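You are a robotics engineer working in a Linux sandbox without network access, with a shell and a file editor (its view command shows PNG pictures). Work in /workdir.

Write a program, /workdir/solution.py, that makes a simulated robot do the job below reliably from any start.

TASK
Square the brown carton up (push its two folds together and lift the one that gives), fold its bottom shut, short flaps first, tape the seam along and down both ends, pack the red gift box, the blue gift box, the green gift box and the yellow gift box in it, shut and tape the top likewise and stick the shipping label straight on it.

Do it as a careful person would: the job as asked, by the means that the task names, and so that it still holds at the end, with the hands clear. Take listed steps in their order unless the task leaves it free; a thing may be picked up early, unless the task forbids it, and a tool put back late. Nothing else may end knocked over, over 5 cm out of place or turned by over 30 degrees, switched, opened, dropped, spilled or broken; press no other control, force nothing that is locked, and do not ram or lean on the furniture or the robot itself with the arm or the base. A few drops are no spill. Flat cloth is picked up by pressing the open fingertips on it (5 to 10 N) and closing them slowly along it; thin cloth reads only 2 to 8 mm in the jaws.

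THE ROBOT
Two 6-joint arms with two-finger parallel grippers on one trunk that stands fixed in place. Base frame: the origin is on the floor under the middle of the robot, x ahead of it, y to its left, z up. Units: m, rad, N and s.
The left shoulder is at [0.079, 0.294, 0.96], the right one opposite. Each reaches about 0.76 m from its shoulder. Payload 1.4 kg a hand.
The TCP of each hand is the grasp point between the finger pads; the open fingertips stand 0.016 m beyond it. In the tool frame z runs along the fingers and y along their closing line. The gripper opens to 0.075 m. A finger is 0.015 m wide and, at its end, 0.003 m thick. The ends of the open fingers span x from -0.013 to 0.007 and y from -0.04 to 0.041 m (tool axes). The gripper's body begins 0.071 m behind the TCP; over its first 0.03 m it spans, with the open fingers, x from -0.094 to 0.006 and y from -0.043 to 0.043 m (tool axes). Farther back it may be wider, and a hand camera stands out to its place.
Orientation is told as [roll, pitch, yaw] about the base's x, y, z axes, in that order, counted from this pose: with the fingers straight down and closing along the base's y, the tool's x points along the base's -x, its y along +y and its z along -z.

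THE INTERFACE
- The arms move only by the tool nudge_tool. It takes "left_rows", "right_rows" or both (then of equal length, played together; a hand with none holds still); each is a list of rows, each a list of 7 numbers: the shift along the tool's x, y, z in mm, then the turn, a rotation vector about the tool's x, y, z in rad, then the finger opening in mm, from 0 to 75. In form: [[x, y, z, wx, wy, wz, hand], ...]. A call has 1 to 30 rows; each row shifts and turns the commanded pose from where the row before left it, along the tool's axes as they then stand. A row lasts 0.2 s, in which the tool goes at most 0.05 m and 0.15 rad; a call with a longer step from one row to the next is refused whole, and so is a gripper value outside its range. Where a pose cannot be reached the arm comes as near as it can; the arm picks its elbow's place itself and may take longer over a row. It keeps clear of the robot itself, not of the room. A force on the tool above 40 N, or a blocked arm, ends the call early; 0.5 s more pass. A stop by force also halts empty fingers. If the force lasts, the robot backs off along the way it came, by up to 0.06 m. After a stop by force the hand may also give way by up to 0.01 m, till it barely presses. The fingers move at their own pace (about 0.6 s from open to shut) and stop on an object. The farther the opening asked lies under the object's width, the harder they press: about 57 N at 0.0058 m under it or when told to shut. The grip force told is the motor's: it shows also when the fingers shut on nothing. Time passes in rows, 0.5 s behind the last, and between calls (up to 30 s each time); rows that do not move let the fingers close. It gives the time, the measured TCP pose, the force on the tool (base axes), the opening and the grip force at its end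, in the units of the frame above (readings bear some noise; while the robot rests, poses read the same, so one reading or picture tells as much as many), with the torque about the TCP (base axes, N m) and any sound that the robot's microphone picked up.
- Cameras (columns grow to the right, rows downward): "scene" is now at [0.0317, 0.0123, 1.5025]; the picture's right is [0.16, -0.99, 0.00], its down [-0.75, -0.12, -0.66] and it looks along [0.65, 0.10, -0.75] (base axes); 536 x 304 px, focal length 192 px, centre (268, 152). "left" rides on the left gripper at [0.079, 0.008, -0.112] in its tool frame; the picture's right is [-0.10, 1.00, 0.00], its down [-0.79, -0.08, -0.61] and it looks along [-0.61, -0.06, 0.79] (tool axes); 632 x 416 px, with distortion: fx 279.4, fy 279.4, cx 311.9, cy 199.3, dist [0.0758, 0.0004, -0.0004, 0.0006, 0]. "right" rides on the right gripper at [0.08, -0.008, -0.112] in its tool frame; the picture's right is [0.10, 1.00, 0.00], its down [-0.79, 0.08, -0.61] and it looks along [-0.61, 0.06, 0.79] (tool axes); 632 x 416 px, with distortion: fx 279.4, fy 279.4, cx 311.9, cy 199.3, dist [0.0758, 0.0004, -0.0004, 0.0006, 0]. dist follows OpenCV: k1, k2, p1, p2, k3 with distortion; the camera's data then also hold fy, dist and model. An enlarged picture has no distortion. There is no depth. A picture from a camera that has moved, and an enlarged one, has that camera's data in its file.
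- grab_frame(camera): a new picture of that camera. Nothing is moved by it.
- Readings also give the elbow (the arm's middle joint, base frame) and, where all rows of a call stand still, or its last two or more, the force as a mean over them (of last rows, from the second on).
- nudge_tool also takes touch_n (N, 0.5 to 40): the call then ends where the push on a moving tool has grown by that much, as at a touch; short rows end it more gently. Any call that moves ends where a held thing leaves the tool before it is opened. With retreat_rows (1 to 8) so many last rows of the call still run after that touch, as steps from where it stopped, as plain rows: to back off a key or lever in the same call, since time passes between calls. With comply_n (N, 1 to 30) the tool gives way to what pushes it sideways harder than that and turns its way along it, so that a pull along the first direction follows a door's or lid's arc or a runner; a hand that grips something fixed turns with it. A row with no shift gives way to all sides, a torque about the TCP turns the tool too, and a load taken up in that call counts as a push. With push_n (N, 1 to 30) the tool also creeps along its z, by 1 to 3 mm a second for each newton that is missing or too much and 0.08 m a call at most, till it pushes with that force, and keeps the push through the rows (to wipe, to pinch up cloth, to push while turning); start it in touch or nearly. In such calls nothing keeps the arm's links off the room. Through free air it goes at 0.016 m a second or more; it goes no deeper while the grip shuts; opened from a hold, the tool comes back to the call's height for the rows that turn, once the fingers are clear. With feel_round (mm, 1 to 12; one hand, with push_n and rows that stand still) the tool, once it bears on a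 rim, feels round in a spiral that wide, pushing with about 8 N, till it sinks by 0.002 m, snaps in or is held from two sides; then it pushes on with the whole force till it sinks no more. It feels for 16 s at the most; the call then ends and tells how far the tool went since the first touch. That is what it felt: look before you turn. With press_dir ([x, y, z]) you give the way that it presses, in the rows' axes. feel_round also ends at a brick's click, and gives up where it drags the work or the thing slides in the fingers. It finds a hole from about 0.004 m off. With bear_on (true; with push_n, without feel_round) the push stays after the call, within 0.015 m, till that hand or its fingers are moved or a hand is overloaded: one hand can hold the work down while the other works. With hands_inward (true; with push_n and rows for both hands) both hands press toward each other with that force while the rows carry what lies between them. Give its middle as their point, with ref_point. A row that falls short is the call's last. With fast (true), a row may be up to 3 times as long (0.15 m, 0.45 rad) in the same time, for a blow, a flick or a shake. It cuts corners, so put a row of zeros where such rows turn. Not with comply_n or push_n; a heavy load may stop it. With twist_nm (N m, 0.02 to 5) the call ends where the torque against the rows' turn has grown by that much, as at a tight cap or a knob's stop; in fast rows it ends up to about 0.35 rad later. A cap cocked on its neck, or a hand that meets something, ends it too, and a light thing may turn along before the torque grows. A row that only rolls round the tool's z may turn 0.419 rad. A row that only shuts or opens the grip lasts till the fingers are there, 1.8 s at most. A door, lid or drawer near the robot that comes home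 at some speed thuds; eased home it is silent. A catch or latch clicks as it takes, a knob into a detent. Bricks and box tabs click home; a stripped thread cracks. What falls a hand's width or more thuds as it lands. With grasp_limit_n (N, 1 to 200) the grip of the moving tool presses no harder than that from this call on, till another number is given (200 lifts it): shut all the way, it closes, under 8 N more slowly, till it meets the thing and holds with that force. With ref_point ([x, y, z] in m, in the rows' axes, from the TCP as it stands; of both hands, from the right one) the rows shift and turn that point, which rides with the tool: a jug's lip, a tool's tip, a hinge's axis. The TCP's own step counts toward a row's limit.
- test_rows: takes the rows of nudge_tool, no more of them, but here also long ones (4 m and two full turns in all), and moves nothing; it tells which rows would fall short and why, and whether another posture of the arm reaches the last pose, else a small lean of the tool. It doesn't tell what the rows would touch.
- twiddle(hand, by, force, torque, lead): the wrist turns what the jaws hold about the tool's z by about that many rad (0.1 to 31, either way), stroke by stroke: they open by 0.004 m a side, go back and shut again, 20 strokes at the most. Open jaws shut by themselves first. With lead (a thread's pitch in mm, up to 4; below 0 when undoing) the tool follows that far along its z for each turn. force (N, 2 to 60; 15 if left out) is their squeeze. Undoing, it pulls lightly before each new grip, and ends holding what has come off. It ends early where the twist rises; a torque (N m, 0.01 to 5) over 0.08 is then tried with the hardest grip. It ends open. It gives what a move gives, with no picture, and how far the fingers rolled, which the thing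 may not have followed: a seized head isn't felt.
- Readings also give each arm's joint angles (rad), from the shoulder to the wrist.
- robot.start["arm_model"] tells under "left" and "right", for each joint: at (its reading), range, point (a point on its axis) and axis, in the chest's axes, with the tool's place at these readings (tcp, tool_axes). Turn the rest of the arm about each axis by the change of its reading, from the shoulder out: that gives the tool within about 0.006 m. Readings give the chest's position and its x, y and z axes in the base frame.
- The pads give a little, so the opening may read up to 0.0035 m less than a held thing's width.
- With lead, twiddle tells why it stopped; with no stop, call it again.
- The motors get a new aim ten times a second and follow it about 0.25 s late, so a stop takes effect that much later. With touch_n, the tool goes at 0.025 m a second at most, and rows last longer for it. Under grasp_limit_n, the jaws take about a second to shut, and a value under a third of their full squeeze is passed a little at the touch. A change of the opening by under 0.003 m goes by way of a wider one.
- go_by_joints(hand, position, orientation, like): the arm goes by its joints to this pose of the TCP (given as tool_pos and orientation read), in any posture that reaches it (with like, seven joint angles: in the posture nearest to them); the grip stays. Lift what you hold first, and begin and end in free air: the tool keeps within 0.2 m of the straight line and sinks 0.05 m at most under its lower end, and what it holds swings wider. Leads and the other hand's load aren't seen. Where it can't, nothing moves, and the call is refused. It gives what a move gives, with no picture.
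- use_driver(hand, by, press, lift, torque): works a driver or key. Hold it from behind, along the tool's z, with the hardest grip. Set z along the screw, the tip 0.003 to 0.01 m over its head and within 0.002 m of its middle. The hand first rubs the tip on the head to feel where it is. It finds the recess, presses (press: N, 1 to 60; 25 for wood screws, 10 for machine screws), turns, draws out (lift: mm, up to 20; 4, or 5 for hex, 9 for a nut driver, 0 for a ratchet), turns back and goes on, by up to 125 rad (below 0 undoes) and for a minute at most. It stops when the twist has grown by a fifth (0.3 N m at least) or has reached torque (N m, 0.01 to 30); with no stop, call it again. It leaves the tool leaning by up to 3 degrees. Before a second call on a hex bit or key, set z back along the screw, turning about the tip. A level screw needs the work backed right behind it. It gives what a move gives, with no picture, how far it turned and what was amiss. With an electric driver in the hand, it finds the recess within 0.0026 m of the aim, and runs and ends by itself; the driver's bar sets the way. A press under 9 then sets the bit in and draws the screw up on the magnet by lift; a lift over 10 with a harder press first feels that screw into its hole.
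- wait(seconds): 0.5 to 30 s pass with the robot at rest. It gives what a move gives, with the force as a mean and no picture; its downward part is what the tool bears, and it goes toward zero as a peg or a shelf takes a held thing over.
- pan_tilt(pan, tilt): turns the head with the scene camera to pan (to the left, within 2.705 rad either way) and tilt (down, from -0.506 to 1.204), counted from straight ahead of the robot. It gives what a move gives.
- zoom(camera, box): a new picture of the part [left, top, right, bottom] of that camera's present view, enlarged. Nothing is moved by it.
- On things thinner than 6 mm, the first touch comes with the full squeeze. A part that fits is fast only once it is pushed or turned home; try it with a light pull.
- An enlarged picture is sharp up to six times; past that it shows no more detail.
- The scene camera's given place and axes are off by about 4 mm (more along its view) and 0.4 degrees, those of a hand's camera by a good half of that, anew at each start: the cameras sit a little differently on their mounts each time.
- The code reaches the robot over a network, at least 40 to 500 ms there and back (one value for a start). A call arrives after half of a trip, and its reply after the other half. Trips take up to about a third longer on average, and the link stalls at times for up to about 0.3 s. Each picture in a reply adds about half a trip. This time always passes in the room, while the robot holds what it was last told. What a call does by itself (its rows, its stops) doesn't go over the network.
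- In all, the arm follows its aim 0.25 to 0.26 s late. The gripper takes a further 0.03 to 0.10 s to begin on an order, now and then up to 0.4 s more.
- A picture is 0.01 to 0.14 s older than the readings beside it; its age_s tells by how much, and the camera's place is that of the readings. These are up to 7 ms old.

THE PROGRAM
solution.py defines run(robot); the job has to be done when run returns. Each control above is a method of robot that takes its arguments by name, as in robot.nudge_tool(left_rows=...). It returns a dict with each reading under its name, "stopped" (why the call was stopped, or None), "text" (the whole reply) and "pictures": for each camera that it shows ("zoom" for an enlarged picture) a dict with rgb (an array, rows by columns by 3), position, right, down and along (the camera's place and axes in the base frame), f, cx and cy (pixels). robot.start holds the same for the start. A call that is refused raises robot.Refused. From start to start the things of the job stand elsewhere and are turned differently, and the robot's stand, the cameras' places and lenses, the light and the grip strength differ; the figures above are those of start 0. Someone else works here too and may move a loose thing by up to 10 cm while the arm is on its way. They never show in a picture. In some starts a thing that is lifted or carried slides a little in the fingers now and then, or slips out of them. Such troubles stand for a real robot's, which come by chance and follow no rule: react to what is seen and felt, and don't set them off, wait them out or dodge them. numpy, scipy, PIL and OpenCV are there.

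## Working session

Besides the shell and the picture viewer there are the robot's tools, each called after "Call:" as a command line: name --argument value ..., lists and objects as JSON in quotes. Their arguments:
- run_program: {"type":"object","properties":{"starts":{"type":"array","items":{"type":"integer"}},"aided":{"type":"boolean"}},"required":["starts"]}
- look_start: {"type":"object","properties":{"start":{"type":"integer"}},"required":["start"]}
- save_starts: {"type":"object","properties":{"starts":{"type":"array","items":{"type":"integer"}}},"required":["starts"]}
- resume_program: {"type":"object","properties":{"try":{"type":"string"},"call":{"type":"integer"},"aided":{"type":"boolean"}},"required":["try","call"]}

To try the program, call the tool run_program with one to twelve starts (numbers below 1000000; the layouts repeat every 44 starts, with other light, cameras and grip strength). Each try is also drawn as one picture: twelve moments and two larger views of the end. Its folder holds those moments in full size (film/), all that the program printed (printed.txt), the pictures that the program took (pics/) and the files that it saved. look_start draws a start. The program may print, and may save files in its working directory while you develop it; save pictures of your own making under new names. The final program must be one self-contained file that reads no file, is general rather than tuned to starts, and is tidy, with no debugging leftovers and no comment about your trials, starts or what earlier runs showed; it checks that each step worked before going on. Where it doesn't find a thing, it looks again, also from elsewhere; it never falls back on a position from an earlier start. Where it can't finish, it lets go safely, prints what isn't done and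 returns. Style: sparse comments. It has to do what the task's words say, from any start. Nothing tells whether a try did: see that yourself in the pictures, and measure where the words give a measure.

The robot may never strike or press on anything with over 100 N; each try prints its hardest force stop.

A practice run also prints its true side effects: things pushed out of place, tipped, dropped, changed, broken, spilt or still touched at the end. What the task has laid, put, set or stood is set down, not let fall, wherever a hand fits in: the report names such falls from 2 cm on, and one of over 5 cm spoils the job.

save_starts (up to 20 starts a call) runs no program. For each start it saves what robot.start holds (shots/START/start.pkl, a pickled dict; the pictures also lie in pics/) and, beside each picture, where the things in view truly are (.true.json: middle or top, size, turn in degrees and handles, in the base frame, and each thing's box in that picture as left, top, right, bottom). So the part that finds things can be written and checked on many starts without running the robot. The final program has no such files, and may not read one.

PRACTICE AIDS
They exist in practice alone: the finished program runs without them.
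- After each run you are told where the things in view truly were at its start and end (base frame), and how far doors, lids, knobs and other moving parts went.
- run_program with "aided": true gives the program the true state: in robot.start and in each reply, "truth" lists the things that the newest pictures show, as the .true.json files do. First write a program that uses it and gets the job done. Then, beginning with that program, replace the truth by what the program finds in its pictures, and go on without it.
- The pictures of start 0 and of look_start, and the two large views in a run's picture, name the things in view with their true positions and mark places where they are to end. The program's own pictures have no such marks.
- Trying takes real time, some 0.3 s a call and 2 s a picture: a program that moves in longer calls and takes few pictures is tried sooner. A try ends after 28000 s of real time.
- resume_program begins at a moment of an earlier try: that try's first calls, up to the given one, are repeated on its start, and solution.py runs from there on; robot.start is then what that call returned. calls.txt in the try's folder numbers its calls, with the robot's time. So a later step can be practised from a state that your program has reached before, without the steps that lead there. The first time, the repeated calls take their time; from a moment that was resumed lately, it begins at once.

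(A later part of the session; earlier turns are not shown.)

View /workdir/runs/081_start163/film.png

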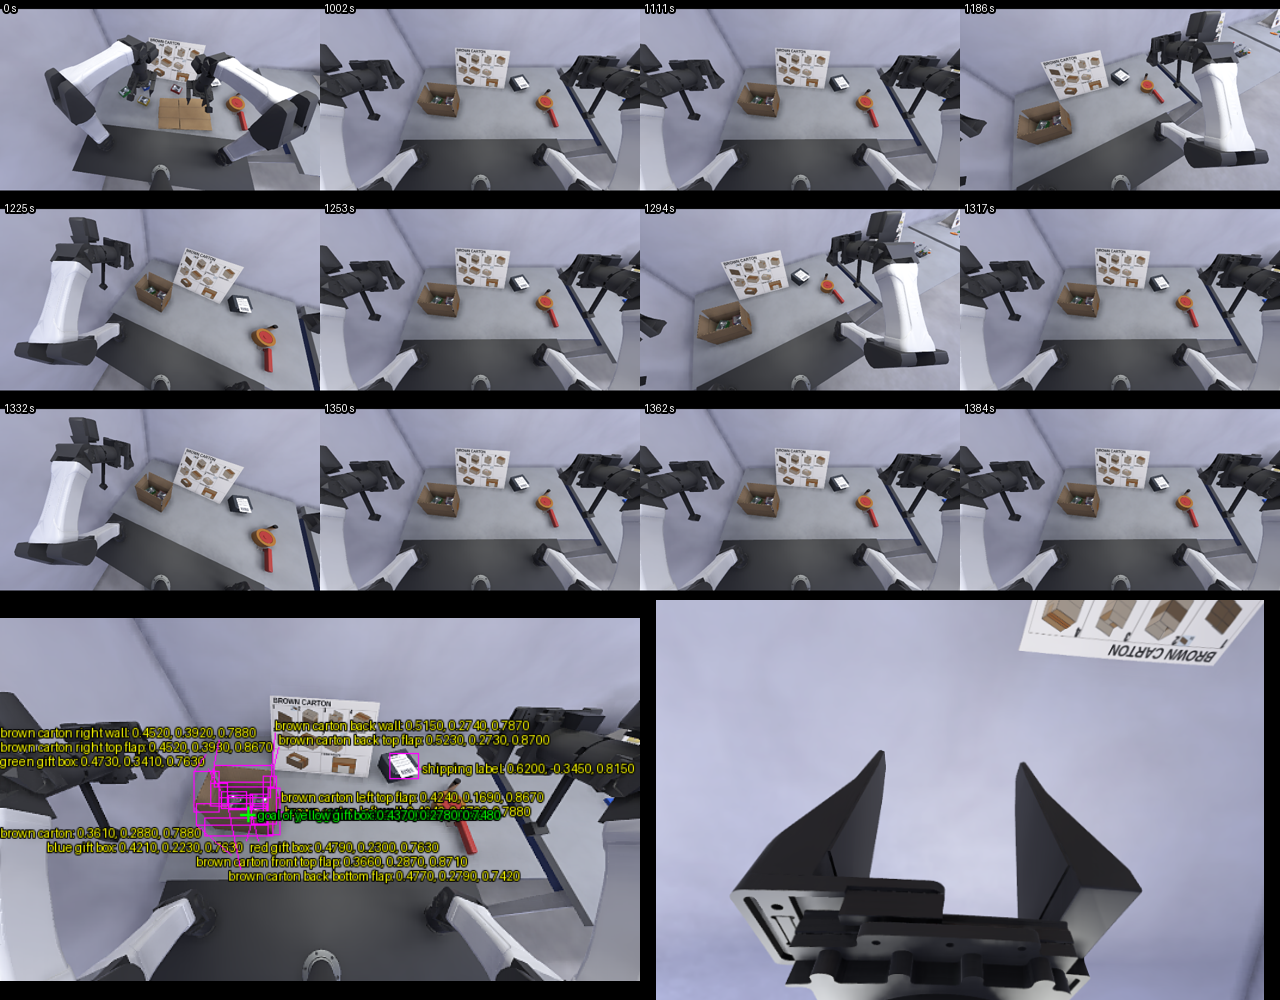

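```bash
cd /workdir; cmp solution.py solution_079.py; cat src/p6_gifts.py
```

```text
# ---------------------------------------------------------------- gift boxes

def hold_of(pitch, along=0.0, roll=0.0, flip=0):
    return pose(R=rot(Z, flip)) @ tip([along, 0, 0.003], rot(X, roll) @ rot(Y, pitch) @ DOWN)


def propped(T):
    return T[2, 3] > TABLE + 0.026


# Pitch and place of the hold, and the berth along and across the carton, that leave room for the hand and its camera.
BERTHS = {"red": ((-20, -0.012), 0.063, 1), "blue": ((-20, -0.012), 0.063, -1),
          "green": ((5, 0.02), -0.032, 1), "yellow": ((5, 0.02), -0.032, -1)}
HOLDS = sorted(itertools.product(range(-40, 41, 10), (0, -0.018, 0.018), (0, -8, 8, -15, 15), (0, 180)),
               key=lambda h: abs(h[0] + 8) + 1500 * abs(h[1]) + 4 * abs(h[2]))
FINGER_ROOM = grid((-0.045, 0.045), (-0.06, 0.06), count=6)
CARRY = TABLE + 0.085


class Packer(Bench):
    def fits_hand(self, hand, colour, jaw=75, overhang=0.0):
        if self.left.margin(hand, shifted(hand, 0.05 * Z + 0.01 * unit(hand[:3, 3] - SHOULDER["left"]))) < 0.05:
            return False
        spheres = arm_balls("left", hand, jaw)
        return (min(spheres[:, 2] - spheres[:, 3]) > TABLE + 0.002 and max(spheres[:, 1] + spheres[:, 3]) < self.wall + overhang
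                and room(spheres, self.things(colour) + self.carton()[1:]) > 0.002)

    def packing_hold(self, colour, T):
        holds = ((*BERTHS[colour][0], roll, flip) for roll in (0, -6, 6) for flip in (0, 180))
        return next((hold for hold in holds if self.fits_hand(T @ hold_of(*hold), colour)), None)

    def ready(self, colour, T):
        return not propped(T) and apply(T, GIFT_BLOCK)[:, 1].min() > self.place[1, 3] + 0.28 and self.packing_hold(colour, T) is not None

    def free_spots(self, colour):
        """Places at the left of the table where a gift box may wait, the outermost first."""
        xs = np.arange(max(0.28, self.front + 0.06), 0.55, 0.015)
        ys = np.arange(min(0.52, self.wall - 0.075), self.place[1, 3] + 0.31, -0.015)
        others = self.things(colour) + self.carton()
        fingers = [apply(T, FINGER_ROOM) for c, T in self.gifts.items() if c != colour]
        spots = sorted(itertools.product(xs, ys, (0, -30, -60, -90)), key=lambda s: -abs(s[0] - xs.mean()) - 0.7 * s[1] - s[2] / 2000)
        for x, y, yaw in spots:
            T = level(x, y, TABLE + GIFT[2] / 2, yaw)
            if (room(apply(T, FINGER_ROOM), others) > 0.008 and all(room(f, [apply(T, GIFT_BLOCK)]) > 0.004 for f in fingers)
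                    and all(self.ready(colour, slid(T, d)) for d in ((0.008, 0.008, 0), (0, -0.008, 0)))):
                yield T

    def shifting_hold(self, colour, T, spot=None):
        return next((hold for overhang in (0, 0.025) for hold in HOLDS if self.fits_hand(T @ hold_of(*hold), colour, 75, overhang)
                     and (spot is None or self.fits_hand(spot @ hold_of(*hold[:2]), colour))), None)

    def travel_height(self):
        return TABLE + 0.12 if self.box is None else np.max(self.carton(), (0, 1))[2] + 0.075

    def pick(self, colour, choose):
        """Takes a gift box up with the hold that choose gives for it. Gives that hold, or None."""
        T, arm = self.gifts[colour], self.left
        if (hold := choose(T)) is None:
            return None
        self.hop(self.travel_height(), left=arm.eased(shifted(T @ hold_of(*hold), 0.07 * Z), 0.03), jaw=75, rest=2, grasp_limit_n=200)
        seen = gift_near(self.eyes.look("left"), colour, T)
        seen = self.find_gift(colour) if seen is None else seen
        seen = self.gifts[colour] = min(seen, seen @ pose(R=rot(Z, 180)), key=lambda way: apart(way, T)[1])
        hand = seen @ hold_of(*hold)
        if not self.agrees(seen, T) or apart(arm.goal, hand)[0] > 0.1:
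            return None
        self.move(left=shifted(hand, 0.03 * Z), speed=0.08, exact=True)
        self.settle("left")
        self.move(left=hand, speed=0.04, exact=True)
        self.picked_at = hand
        if arm.miss[2] < 0.006:
            self.grip("left", 0, grasp_limit_n=35)
        if not self.holds_gift():
            self.grip("left", 75, grasp_limit_n=200)
        self.move(left=arm.eased(raised(hand, CARRY), 0.03), speed=0.08)
        return hold if self.holds_gift() else None

    def holds_gift(self):
        return self.left.jaw < 48 < self.left.width < 62

    def put(self, hand, tolerance=np.inf):
        self.move(left=hand, speed=0.04)
        if self.left.miss[2] > tolerance:
            raise Trouble("something lies where the gift box was to go")
        self.move(left=shifted(hand, -0.002 * Z), speed=0.02, push={"left": -2 * Z}, rest=2)
        self.move(left=raised(hand, self.left.at[2, 3]), exact=True)
        self.open_slowly("left", (50, 54, 58, 62, 68, 75))
        self.move(left=shifted(hand, 0.04 * Z), speed=0.06, grasp_limit_n=200)

    def shift(self, colour):
        """Sets a gift box on a free spot. Tells whether there was a way to try."""
        for spot in itertools.islice(self.free_spots(colour), 0, 24, 4):
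            if apart(spot, self.gifts[colour])[0] < 0.025 and self.ready(colour, self.gifts[colour]):
                break
            if self.shifting_hold(colour, self.gifts[colour], spot):
                hold = self.pick(colour, lambda T: self.shifting_hold(colour, T, spot))
                if hold:
                    hand = spot @ hold_of(*hold[:2])
                    self.hop(self.travel_height(), left=raised(hand, CARRY), speed=0.12)
                    if self.holds_gift():
                        self.put(hand, 0.015)
                        self.gifts[colour] = spot
                return True
        return False

    def pull(self, colour):
        """Draws a gift box nearer with the fingers hooked over its far edge, or as near to that as they reach. Tells whether there was a way to try."""
        T, others = self.gifts[colour], self.things(colour) + self.carton()
        x, y, _ = T[:3, 3] - SHOULDER["left"]
        if np.hypot(x, y) < 0.48 or self.shifting_hold(colour, T):
            return False
        heading = deg(np.arctan2(y, x))
        twist = wrap(heading - yaw_of(T), 180)
        away = vec(cos(heading), sin(heading), 0)
        edge = max(apply(T, GIFT / 2 * [(1, 0, 1), (-1, 0, 1), (0, 1, 1), (0, -1, 1)]), key=lambda p: unit((p - T[:3, 3])[:2]) @ away[:2])
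        hooks = (pose(edge - short * (away + Z / 4), rot(Z, heading) @ rot(Y, -lean)) @ tip([0.005 if spin else 0.01, 0, -0.016], rot(Z, spin) @ DOWN)
                 for short in (0, 0.007, 0.015, 0.025, 0.04, 0.055) for lean in range(30, 71, 5) for spin in (0, -90, 90))
        hook = next((H for H in hooks if self.fits_hand(H, colour, 0, 0.02) and self.left.margin(H @ pose(0.008 * Z)) > 0.03), None)
        for length, aside in itertools.product((0.14, 0.1, 0.07, 0.04), np.sign(twist) * vec(15, 0, 35, -20) if hook is not None else ()):
            way = [-s * length * vec(cos(heading + aside), sin(heading + aside), 0) for s in np.linspace(0.25, 1, 4)]
            if self.left.margin(shifted(hook, way[-1])) > 0.03 and all(
                    room(apply(T, FINGER_ROOM * [0.9, 0.5, 1]) + d, others) > 0.008 and self.fits_hand(shifted(hook, d), colour, 0, 0.02) for d in way):
                self.hop(self.travel_height(), left=shifted(hook, 0.03 * Z), jaw=0, exact=True)
                self.move(left=hook, speed=0.03, exact=True)
                self.move(left=[shifted(hook, d) for d in way], speed=0.04, push={"left": -Z})
                self.gifts[colour] = shifted(T, way[-1])
                self.park("left")
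                return True
        return False

    def clear_gifts(self):
        for _ in range(16):
            self.update_gifts()
            order = sorted(self.gifts, key=lambda c: (not propped(self.gifts[c]), -self.gifts[c][1, 3]))
            waiting = [c for c in order if not self.ready(c, self.gifts[c])]
            in_the_way = (c for c in order if c not in waiting and any(
                apart(self.gifts[c], self.gifts[w])[0] < 0.14 or self.shifting_hold(w, self.gifts[w]) for w in waiting))
            if not (any(map(self.shift, waiting)) or any(map(self.pull, waiting)) or any(map(self.shift, in_the_way))):
                return

    def floor(self):
        return level(*self.box[:2, 3], TABLE + 2 * BOARD + GIFT[2] / 2, wrap(yaw_of(self.box) + 90, 180) - 90)

    def stow(self, colour, hold):
        """Sets the held gift box down in its berth. Tells whether it was held that far and stayed there."""
        _, along, wall = BERTHS[colour]
        hand = lambda share, up: self.floor() @ pose([along, share * wall * 0.04, up], rot(X, share * wall * 12)) @ hold_of(*hold[:2])
        over, between = (self.left.eased(hand(0, up), 0.05) for up in (0.19, 0.12))
        self.left.bear(1.5)
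        self.hop(self.travel_height(), left=over, speed=0.15, exact=True)
        self.confirm_box()
        if self.holds_gift():
            self.move(left=[between, hand(0.3, 0.08)], speed=0.06)
        for share in (1, 1.12, 1.24) if self.holds_gift() else ():
            self.move(left=hand(share, 0.048), speed=0.04, exact=True)
            self.move(left=hand(share, 0.008), speed=0.03, exact=True)
            if self.left.miss[2] < 0.009:
                break
        self.left.bear()
        if set_down := self.holds_gift():
            self.open_slowly("left", (50, 54, 58, 62))
            self.move(left=self.left.goal @ pose(-0.03 * Z), speed=0.04)
            self.move(left=[hand(0.3, 0.065), between], jaw=40)
            if self.holds_gift():
                raise Trouble(f"the {colour} gift box stays in the fingers")
        self.hop(self.travel_height(), left=over, jaw=75, grasp_limit_n=200)
        return set_down

    def fell_inside(self, colour):
        """Whether a gift box that has slipped out of the fingers is in the carton. The table is searched first."""
        self.park()
        with contextlib.suppress(Trouble):
            return bool(np.all(abs(apply(inv(self.box), self.find_gift(colour)[:3, 3])[:2]) < HALF))
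        self.hop(self.travel_height(), left=self.left.eased(self.floor() @ tip([0, 0, 0.19], DOWN)), jaw=75, rest=2)
        view = self.eyes.look("left")
        inside = view.cover([apply(self.box, block((-0.105, -0.07, -0.02), (0.105, 0.07, 0.02)))])
        return np.sum(view.tint("whole faint " + colour) & inside) > 300

    def pack(self, colour):
        for _ in range(6):
            self.update_gifts()
            self.find_box()
            if not self.packing_hold(colour, self.gifts[colour]) or any(map(propped, self.gifts.values())):
                self.clear_gifts()
            hold = self.pick(colour, lambda T: self.packing_hold(colour, T))
            if hold and (self.stow(colour, hold) or self.fell_inside(colour)):
                del self.gifts[colour]
                return
        raise Trouble(f"the {colour} gift box does not go into the carton")
```

```bash
cd /workdir; cat src/p5_job.py; cat src/p9_job.py; cat dev/x13.py; cat dev/mk.sh
```

```text
# ---------------------------------------------------------------- the bench

PARK = both(lambda s: pose([0.33, 0.36 * SIDE[s], 1.17], rot(Y, -60) @ DOWN))
WORK_AREA = np.concatenate([grid((-0.122, 0.122), (-0.185, 0.185), 0.03), grid((-0.03, 0.06), (-0.27, -0.185), 0.03)])


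class Bench(Body):
    """The robot with what it knows of the things on the table."""

    def __init__(self, robot):
        super().__init__(robot)
        self.eyes = Eyes(robot, self)
        self.flat = self.box = self.gun = self.home = self.label = self.place = self.picked_at = None
        self.gun_out = self.label_out = False
        self.gifts, self.leaflet, self.last_seen = {}, [], np.eye(4)
        self.upper, self.lower, self.opening, self.skew = OPEN, OPEN, 0, 0

    def carton(self):
        return [apply(self.flat, FLAT_BLOCK)] if self.box is None else list(apply(self.box, carton_parts(self.upper, self.lower)))

    def fittings(self):
        return [*apply(self.gun, GUN_BLOCKS), apply(self.label, FEEDER), *self.leaflet]

    def things(self, but=None):
        return self.fittings() + [apply(T, GIFT_BLOCK) for colour, T in self.gifts.items() if colour != but]

    def park(self, *sides):
        away = {s: PARK[s] for s in sides or [s for s, arm in self.arms.items() if not arm.push.any()] if apart(self.arms[s].goal, PARK[s])[0] > 0.03}
        if away:
            self.hop(TABLE + (0.15 if self.box is None else 0.3), **away)

    def find(self, name, finder, colour, z, size, last=None):
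        """Looks where a thing was, then at each patch of its colour, then again with the head turned."""
        found = None if last is None else finder(self.eyes.zoom(last[:3, 3], size))
        for pan in (0, 0.45, -0.45):
            if found is None:
                self.park()
                self.eyes.face(pan)
                spots = [p for p in (blob.mean(0) for blob in self.eyes.scene.blobs(colour, z)) if near_robot(p)]
                found = next((T for p in spots[:6] if (T := finder(self.eyes.zoom(p, size))) is not None), None)
                if pan:
                    self.eyes.face()
        if found is None:
            raise Trouble(f"the {name} is not to be seen")
        return found

    def find_flat(self):
        self.flat = self.find("carton", flat_in, "card", TABLE, 0.23, self.flat)
        return self.flat

    def find_gun(self):
        finder = lambda view: any_gun_in(view, self.carton()) if self.gun_out else gun_in(view)
        self.gun = self.find("tape gun", finder, "red", GUN_HEIGHT, 0.21, self.gun)
        if self.home is None or not self.gun_out and apart(self.gun, self.home)[0] > 0.035:
            self.home = self.gun

    def find_label(self):
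        self.label = self.find("label", label_in, "paper", LABEL_HEIGHT, 0.1, self.label)

    def find_gift(self, colour):
        finder = lambda view: gift_in(view, colour, where=lambda T: room(T[None, :3, 3], apply(self.gun, GUN_BLOCKS)) > 0.01)
        self.gifts[colour] = self.find(colour + " gift box", finder, "whole " + colour, TABLE + 0.016, 0.07, self.gifts.get(colour))
        return self.gifts[colour]

    def update_gifts(self):
        """One that is hidden keeps its place until its own turn comes."""
        self.park()
        for colour in self.gifts:
            with contextlib.suppress(Trouble):
                self.find_gift(colour)

    def find_tube(self):
        self.park()
        self.flat, self.opening = self.find("carton", lambda view: tube_in(view, self.flat), "card", TABLE + 0.06, 0.27, shifted(self.flat, 0.06 * Z))
        self.box = self.flat @ lying(self.opening) if self.opening > 12 else None

    def find_box(self, *other_ways, hands_free=True):
        finder = lambda view: carton_in(view, [self.box, *other_ways], self.upper, self.lower)
        found = finder(self.eyes.zoom(self.carton(), 0.03)) or finder(self.eyes.zoom(self.carton(), 0.13))
        if found is None and hands_free:
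            found = self.find("carton", finder, "card", self.box[2, 3], 0.27)
        if found is not None:
            self.box, self.upper = found[0], np.where(self.upper < 60, found[1], self.upper)
        return found is not None

    def confirm_box(self):
        """A last look, with the hands already near."""
        found = carton_in(self.eyes.zoom(self.carton(), 0.1), [self.box], self.upper, self.lower)
        if found is not None and not within(found[0], self.box, 0.016, 8):
            raise Trouble("the carton is no longer where it was")

    def agrees(self, seen, T):
        """Whether a hand's camera sees a thing where the head's did. A greater difference passes when it shows twice running."""
        again, self.last_seen = within(seen, self.last_seen, 0.006, 4), seen
        return within(seen, T, 0.035, 12) if again else within(seen, T, 0.018, 8)

    def survey(self):
        self.find_flat()
        self.flat = self.eyes.calibrate_head(self.eyes.zoom(apply(self.flat, FLAT)), self.flat)
        for arm, other in ((self.left, self.right), (self.right, self.left)):
            if not any(self.calibrate(arm, other) for _ in range(3)):
                raise Trouble(f"the {arm.side} hand's camera does not agree with the head's")
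        self.find_gun()
        self.find_label()
        for colour in COLOURS:
            self.find_gift(colour)
        self.leaflet = leaflet_in(self.eyes.scene, self.things() + self.carton())
        self.front, self.wall = table_edges_in(self.eyes.scene, np.array([T[:3, 3] for T in self.gifts.values()]))
        self.choose_place()

    def calibrate(self, arm, other):
        flat, views = self.flat, []
        for T in viewpoints(arm, flat[:3, 3], arm_balls(other.side, other.at, 75)):
            self.swing(**{arm.side: T}, rest=2)
            views.append(self.eyes.look(arm.side))
        self.park(arm.side)
        return apart(flat, self.find_flat())[0] < 0.004 and self.eyes.calibrate_arm(arm, views, flat)

    def choose_place(self):
        """Where the carton is opened. The gun counts for little here, as it can be laid aside."""
        def cost(T):
            lack = lambda blocks, wanted: 10 * max(0, wanted - room(apply(T, WORK_AREA), blocks))
            return (1.5 * abs(T[0, 3] - 0.42) + abs(T[1, 3] + 0.07) + min(0.095, lack(apply(self.gun, GUN_BLOCKS), 0.025))
                    + max(lack([apply(self.label, FEEDER)], 0.025), lack(self.leaflet, 0.05)))

        self.place = min((level(x, y, TABLE, 0) for x in np.arange(0.37, 0.44, 0.01) for y in np.arange(-0.09, 0.1, 0.01)), key=cost)


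# ---------------------------------------------------------------- the job

class Job(Labeller):
    def steps(self):
        def closing(end, bend):
            return [(f"fold the {end}'s short flaps", lambda: self.crease_short_flaps(bend)),
                    (f"turn the {end}'s seam toward the robot", self.turn_along),
                    (f"fold the {end}'s long flaps", self.fold_long_flaps),
                    (f"tape the {end}", self.tape_seam),
                    (f"lay the tape gun down after the {end}", self.rest_gun)]

        return [("find the things", self.survey), ("make room", self.make_room), ("square the carton", self.square),
                ("stand it bottom up", self.turn_bottom_up), *closing("bottom", 148),
                ("turn the carton over", self.turn_over), ("turn it across", self.turn_across),
                *((f"pack the {colour} gift box", lambda colour=colour: self.pack(colour)) for colour in COLOURS),
                *closing("top", 130), ("lay the label on", self.lay_label), ("press the label down", self.press_label),
                ("put the tape gun back", self.put_gun_back)]

    def make_room(self):
        self.rest_gun()
        self.clear_gifts()

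    def withdraw(self):
        """Sets down what the hands hold, other than the label, and takes them out of the way."""
        if self.holds_gun():
            self.lift_gun_off()
            self.rest_gun()
        free = [s for s, busy in zip(SIDE, (self.holds_gift(), self.label_out)) if not busy]
        for s in free:
            arm = self.arms[s]
            arm.bear()
            arm.goal = arm.at
            self.move(**{s: arm.goal}, jaw=np.clip(arm.width + 15, 15, 75), rest=2, grasp_limit_n=200)
        low = [s for s in free if self.arms[s].goal[2, 3] < TABLE + 0.28]
        if low:
            self.move(**{s: self.arms[s].eased(shifted(self.arms[s].goal @ pose(-0.03 * Z), 0.03 * Z)) for s in low}, speed=0.05)
        if free:
            self.park(*free)
        if self.holds_gift():
            self.hop(self.travel_height(), left=raised(self.picked_at, CARRY), speed=0.12)
            self.left.bear()
            self.put(self.picked_at)
        self.park(*SIDE)

    def attempt(self, name, step, tries=4):
        for again in range(tries):
            try:
                if again:
                    self.withdraw()
                    if self.box is not None:
                        self.find_box()
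                step()
                return True
            except Exception as trouble:
                print(f"Could not {name}: {trouble}.")
        return False


def run(robot):
    job = Job(robot)
    steps = job.steps()
    while steps and job.attempt(*steps[0]):
        steps.pop(0)
    if steps:
        job.attempt("let go", job.withdraw, 1)
        print("Not done:", "; ".join(name for name, _ in steps))
    else:
        print("The carton is packed, taped and labelled.")
RUN,CALL,STEP='072_start104',287,7
def load_state(start):
    import glob
    for f in glob.glob(f'/workdir/runs/{RUN}/state_*.pkl'):
        k,c,job=_U(open(f,'rb')).load()
        if k==STEP: break
    SPY.calls=CALL
    with open(f'/workdir/runs/{RUN}/moves.pkl','rb') as h:
        while (m:=pickle.load(h))['call']<CALL: pass
    for s,a in job.arms.items(): a.__dict__.update(m['arms'][s])
    job.gun_out=True
    return k,job
UPTO=9; TRIES=1
def _told(f):
    def g(job,*a):
        def tell(w):
            job.eyes.zoom(job.gun[:3,3],.25); g=SPY.truth.get('red tape gun')
            note('  ## gun',w,fm(job.gun[:3,3]),round(yaw_of(job.gun)),round(deg(np.arctan2(*job.gun[2,1:3]))),g and (fm(g['centre']),g['yaw'],g['tilt']))
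        tell('before'); f(job,*a); tell('after')
    return g
Taper.right_gun=_told(Taper.right_gun); Taper.draw_gun_out=_told(Taper.draw_gun_out)
#!/bin/bash
# mk.sh extra files...: builds solution.py
cd /workdir; cat src/p*.py dev/debug.py "$@" > solution.py
```

```bash
cd /workdir; grep -n "def gift_near" -A32 src/p3_vision.py; grep -n "def gift_in" -A32 src/p3_vision.py; cat dev/st.py; cat dev/debug.py; cat dev/x7.py
```

```text
exec(open('/workdir/dev/c1.py').read())
import glob
class _U(pickle.Unpickler):
    def persistent_load(s,n): return globals().get(n)
def state(run,step):
    for f in glob.glob(f'/workdir/runs/{run}/state_*.pkl'):
        k,c,j=_U(open(f,'rb')).load()
        if k==step: return j


# ================================================================ development only
import pickle, os, inspect, copy, time as _time
np.set_printoptions(precision=4, suppress=True, linewidth=170)
def note(*a):
    with open('notes.txt', 'a') as f: print(*a, file=f)
def dump(name, o):
    with open(name, 'ab') as f: pickle.dump(o, f)
def fm(v, k=1000): return '(' + ' '.join(f'{x * k:.0f}' for x in v) + ')'
def caller():
    skip = {'hop', 'open_slowly', 'rub', 'carry', 'lift', 'send', 'move', 'swing', 'settle', 'grip', 'caller', 'call', '_send', '_view', 'look', 'zoom', 'view', '<lambda>', '<dictcomp>', 'both'}
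    f = inspect.currentframe()
    while f.f_code.co_name in skip: f = f.f_back
    return f'{f.f_code.co_name}:{f.f_lineno}'
def true_box(truth):
    T = {t['name'].replace('brown carton', '').strip(): t for t in truth}
    W = dict(left=vec(-.1118, 0, 0), right=vec(.1118, 0, 0), front=vec(0, .0767, 0), back=vec(0, -.0767, 0))
    P, Q = [], []
    for n, w in W.items():
        k = '' if n == 'front' else n + ' wall'
        if k in T: P.append(w); Q.append(T[k]['centre'])
        for e, s in (('top', 1), ('bottom', -1)):
            if f'{n} {e} flap' in T: P.append(w + s * Z * (.042 if w[0] else .0455)); Q.append(T[f'{n} {e} flap']['pivot'])
    if len(P) < 3: return None
    P, Q = np.array(P), np.array(Q)
    if np.linalg.svd(P - P.mean(0))[1][1] < .01: return None
    R = Rotation.align_vectors(Q - Q.mean(0), P - P.mean(0))[0].as_matrix()
    return pose(Q.mean(0) - R @ P.mean(0), R)
def brief(truth):
    B = true_box(truth); T = {t['name'].replace('brown carton ', ''): t for t in truth}
    o = '' if B is None else f'B{fm(B[:3, 3])} y{wrap(yaw_of(B) - 30, 180) + 30 if abs(B[2, 0]) < .7 else wrap(deg(np.arctan2(B[1, 2], B[0, 2])), 180):.0f} t{deg(np.arccos(np.clip(B[2, 2], -1, 1))):.0f}'
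    w = [T[k]['now'] for k in ('left wall', 'right wall') if k in T]
    if w: o += f' w{w[0]:.0f}'
    for e in ('bottom', 'top'):
        a = [T.get(f'{n} {e} flap') for n in ('left', 'right', 'front', 'back')]
        if any(t and abs(t['now']) > 2 for t in a): o += f' {e[0]}[' + ' '.join(f"{t['now']:.0f}" if t else '-' for t in a) + ']'
    return o
class Spy:
    def __init__(s, robot):
        s._r = robot; s.start = robot.start; s.Refused = robot.Refused; s.last = robot.start; s.calls = 0; s.time = robot.start.get('time', 0)
    def __getattr__(s, n):
        def call(**k):
            r = getattr(s._r, n)(**k); s.calls += 1; s.last = r; s.time = r.get('time', s.time)
            for l in r['text'].split('\n') if n in ('nudge_tool', 'wait') else ():
                if l and not l.startswith(('time', 'left_', 'right_', 'chest', 'head', 'left joints allow', 'right joints allow', 'stops so far', 'heard')): note('   >', l[:200])
            return r
        return call
    truth = property(lambda s: {t['name']: t for t in s.last.get('truth', [])})
SPY = None
def spy(robot):
    global SPY
    SPY = Spy(robot); return SPY
class _P(pickle.Pickler):
    def persistent_id(s, o):
        if o is SPY: return 'SPY'
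        if isinstance(o, type) and globals().get(o.__name__) is o and o.__name__ != 'Rotation': return o.__name__
class _U(pickle.Unpickler):
    def persistent_load(s, n): return globals()[n]
def save_state(job, k):
    r = SPY.wait(seconds=0.5)
    with open(f"state_{r['time']:.2f}_{r['left_tool_pos'][0]:.3f}.pkl", 'wb') as f: _P(f).dump((k, SPY.calls, job))
def load_state(start):
    import glob
    f = sorted(glob.glob(f"/workdir/runs/*/state_*.pkl"), key=lambda f: (round(abs(float(f[:-4].split('_')[-2]) - start['time']) + 50 * abs(float(f[:-4].split('_')[-1]) - start['left_tool_pos'][0]), 2), -os.path.getmtime(f)))[0]
    k, SPY.calls, job = _U(open(f, 'rb')).load(); note('resumed', f, start['time'])
    return k, job
def run(robot, upto=99):
    robot = spy(robot)
    first, job = load_state(robot.start) if robot.start['time'] > 1 else (0, Job(robot))
    first = FIRST or first
    for k, (name, step) in list(enumerate(job.steps()))[first:UPTO]:
        if k > first: save_state(job, k)
        note(f'== {k} {name} @{SPY.calls} {SPY.time:.0f}s')
        def noted():
            try: step()
            except Exception as e:
                import traceback
                note('FAILED', name, repr(e), ' '.join(f'{f.name}:{f.lineno}' for f in traceback.extract_tb(e.__traceback__)[1:])); job.eyes.zoom(vec(.43, 0, .8), .25); raise
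        if not job.attempt(name, noted, TRIES): job.attempt("let go", job.withdraw, 1); print('GAVE UP at', k); return
    if UPTO > first: save_state(job, min(UPTO, len(job.steps())))
    note(f'== end @{SPY.calls} {SPY.time:.0f}s'); after(job)
TRIES = 3
UPTO, FIRST = 99, 0
def after(job): pass
def _patch():
    send, view = Body.send, Eyes.view
    def _send(self, rows, **o):
        ok = send(self, rows, **o); out = []
        for s in rows:
            a = self.arms[s]
            out.append(f"{s[0]}{fm(a.end)} e{fm(a.end - apply(a.goal, a.push_at))} F{fm(a.force, 1)} w{a.width:.0f}")
        t = SPY.last.get('truth', []); c = caller()
        if self.right.weight > 3 and 'right' in rows and ('roller' in c or c.startswith(('inch', 'press_t'))):
            G = inv(self.seam()) @ self.right.at @ inv(self.hold); g, s = true_gun(t), true_seam(t)
            out = [f"{fm(apply(G, ROLLER))} p{deg(np.arctan2(-G[2, 0], -G[0, 0])):.0f} d{fm(self.drag, 10)} T" + (fm(apply(inv(s) @ g, ROLLER)) if g is not None and s is not None else '')]
        if c.startswith('stow') and (B := true_box(t)) is not None:
            F = level(*B[:2, 3], .763, wrap(yaw_of(B) + 90, 180) - 90)
            out += [k['name'][0] + fm(apply(inv(F), k['centre'])) + f"t{k['tilt']}" for k in t if k['name'].endswith('gift box') and not k['name'].startswith('goal') and norm((k['centre'] - B[:3, 3])[:2]) < .13]
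        h = [l[7:] for l in SPY.last['text'].split('\n') if l.startswith('heard')]
        note(f' #{SPY.calls} {c}', ' '.join(out), brief(t), *h)
        dump('moves.pkl', dict(call=SPY.calls, time=SPY.time, by=caller(), arms={s: dict(a.__dict__) for s, a in self.arms.items()}, truth=SPY.last.get('truth', []), rows=rows))
        return ok
    def _view(self, picture, camera):
        v = view(self, picture, camera)
        dump('views.pkl', dict(call=SPY.calls, by=caller(), camera=camera, picture=picture, white=self.white[camera], T=v.T, hidden=np.packbits(v.hidden), arms={s: dict(a.__dict__) for s, a in self.body.arms.items()}, truth=SPY.last.get('truth', [])))
        return v
    Body.send, Eyes.view = _send, _view
_patch()
def after(job): job.eyes.look('left')
_fb=Bench.find_box
def fb(s,*a,**k):
    ok=_fb(s,*a,**k); T=true_box(SPY.last.get('truth',[]))
    note('   box',ok,fm(s.box[:3,3]),f'{yaw_of(s.box):.0f} ',fm(s.upper,1) if ok else '','|',brief(SPY.last.get('truth',[]))); return ok
Bench.find_box=fb
_f=Bench.find
def ff(s,name,*a,**k):
    T=_f(s,name,*a,**k)
    if isinstance(T,np.ndarray): note('   found',name,fm(T[:3,3]),f'{yaw_of(T):.0f}')
    return T
Bench.find=ff
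def true_gun(truth):
    g={t['name']:t for t in truth}.get('red tape gun')
    if g:
        c=np.array(g['centre']); z=vec(sin(g['yaw'])*sin(g['tilt']),-cos(g['yaw'])*sin(g['tilt']),cos(g['tilt']))
        d=c-g['handles'][0]; up=deg(np.arcsin(d[2]/norm(d)))-10.8*sin(g['tilt']); x=vec(cos(g['yaw'])*cos(up),sin(g['yaw'])*cos(up),sin(up))
        side=unit(np.cross(x,Z)); k=np.clip(cos(g['tilt'])/cos(up),-1,1)
        return pose(c,axes(side*np.sqrt(1-k*k)+np.cross(side,x)*k,x))
def true_seam(truth):
    B=true_box(truth)
    return None if B is None else level(*B[:2,3],B[2,3]+.04725,wrap(yaw_of(B)-30,180)+210)
_sg=Taper.see_gun
def sg(s):
    _sg(s); s.eyes.look('right'); note('   hold',fm(apply(s.hold,FINGERTIP)),f'{deg(np.arctan2(s.hold[0,2],-s.hold[2,2])):.0f}')
Taper.see_gun=sg
_pl=Labeller.press_label
def pl(job):
    try: _pl(job)
    finally:
        job.eyes.look(); l=SPY.truth.get('shipping label'); S=true_seam(SPY.last.get('truth',[]))
        if l and S is not None: note('  ## label',fm(apply(inv(S),l['centre'])),'yaw',round(wrap(l['yaw']+90-yaw_of(S),180)),l['tilt'],l['foot_top_z'])
Labeller.press_label=pl
_ft=Bench.find_tube
def ft(s): _ft(s); note('   tube',fm(s.flat[:3,3]),f'{yaw_of(s.flat):.0f} open {s.opening:.0f} |',brief(SPY.last.get('truth',[])))
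Bench.find_tube=ft
_take = Arm.take
def _take2(s, r): _take(s, r); s.force = np.array(r[s.side + "_wrist_force"])
Arm.take = _take2
def after(job): pass
```

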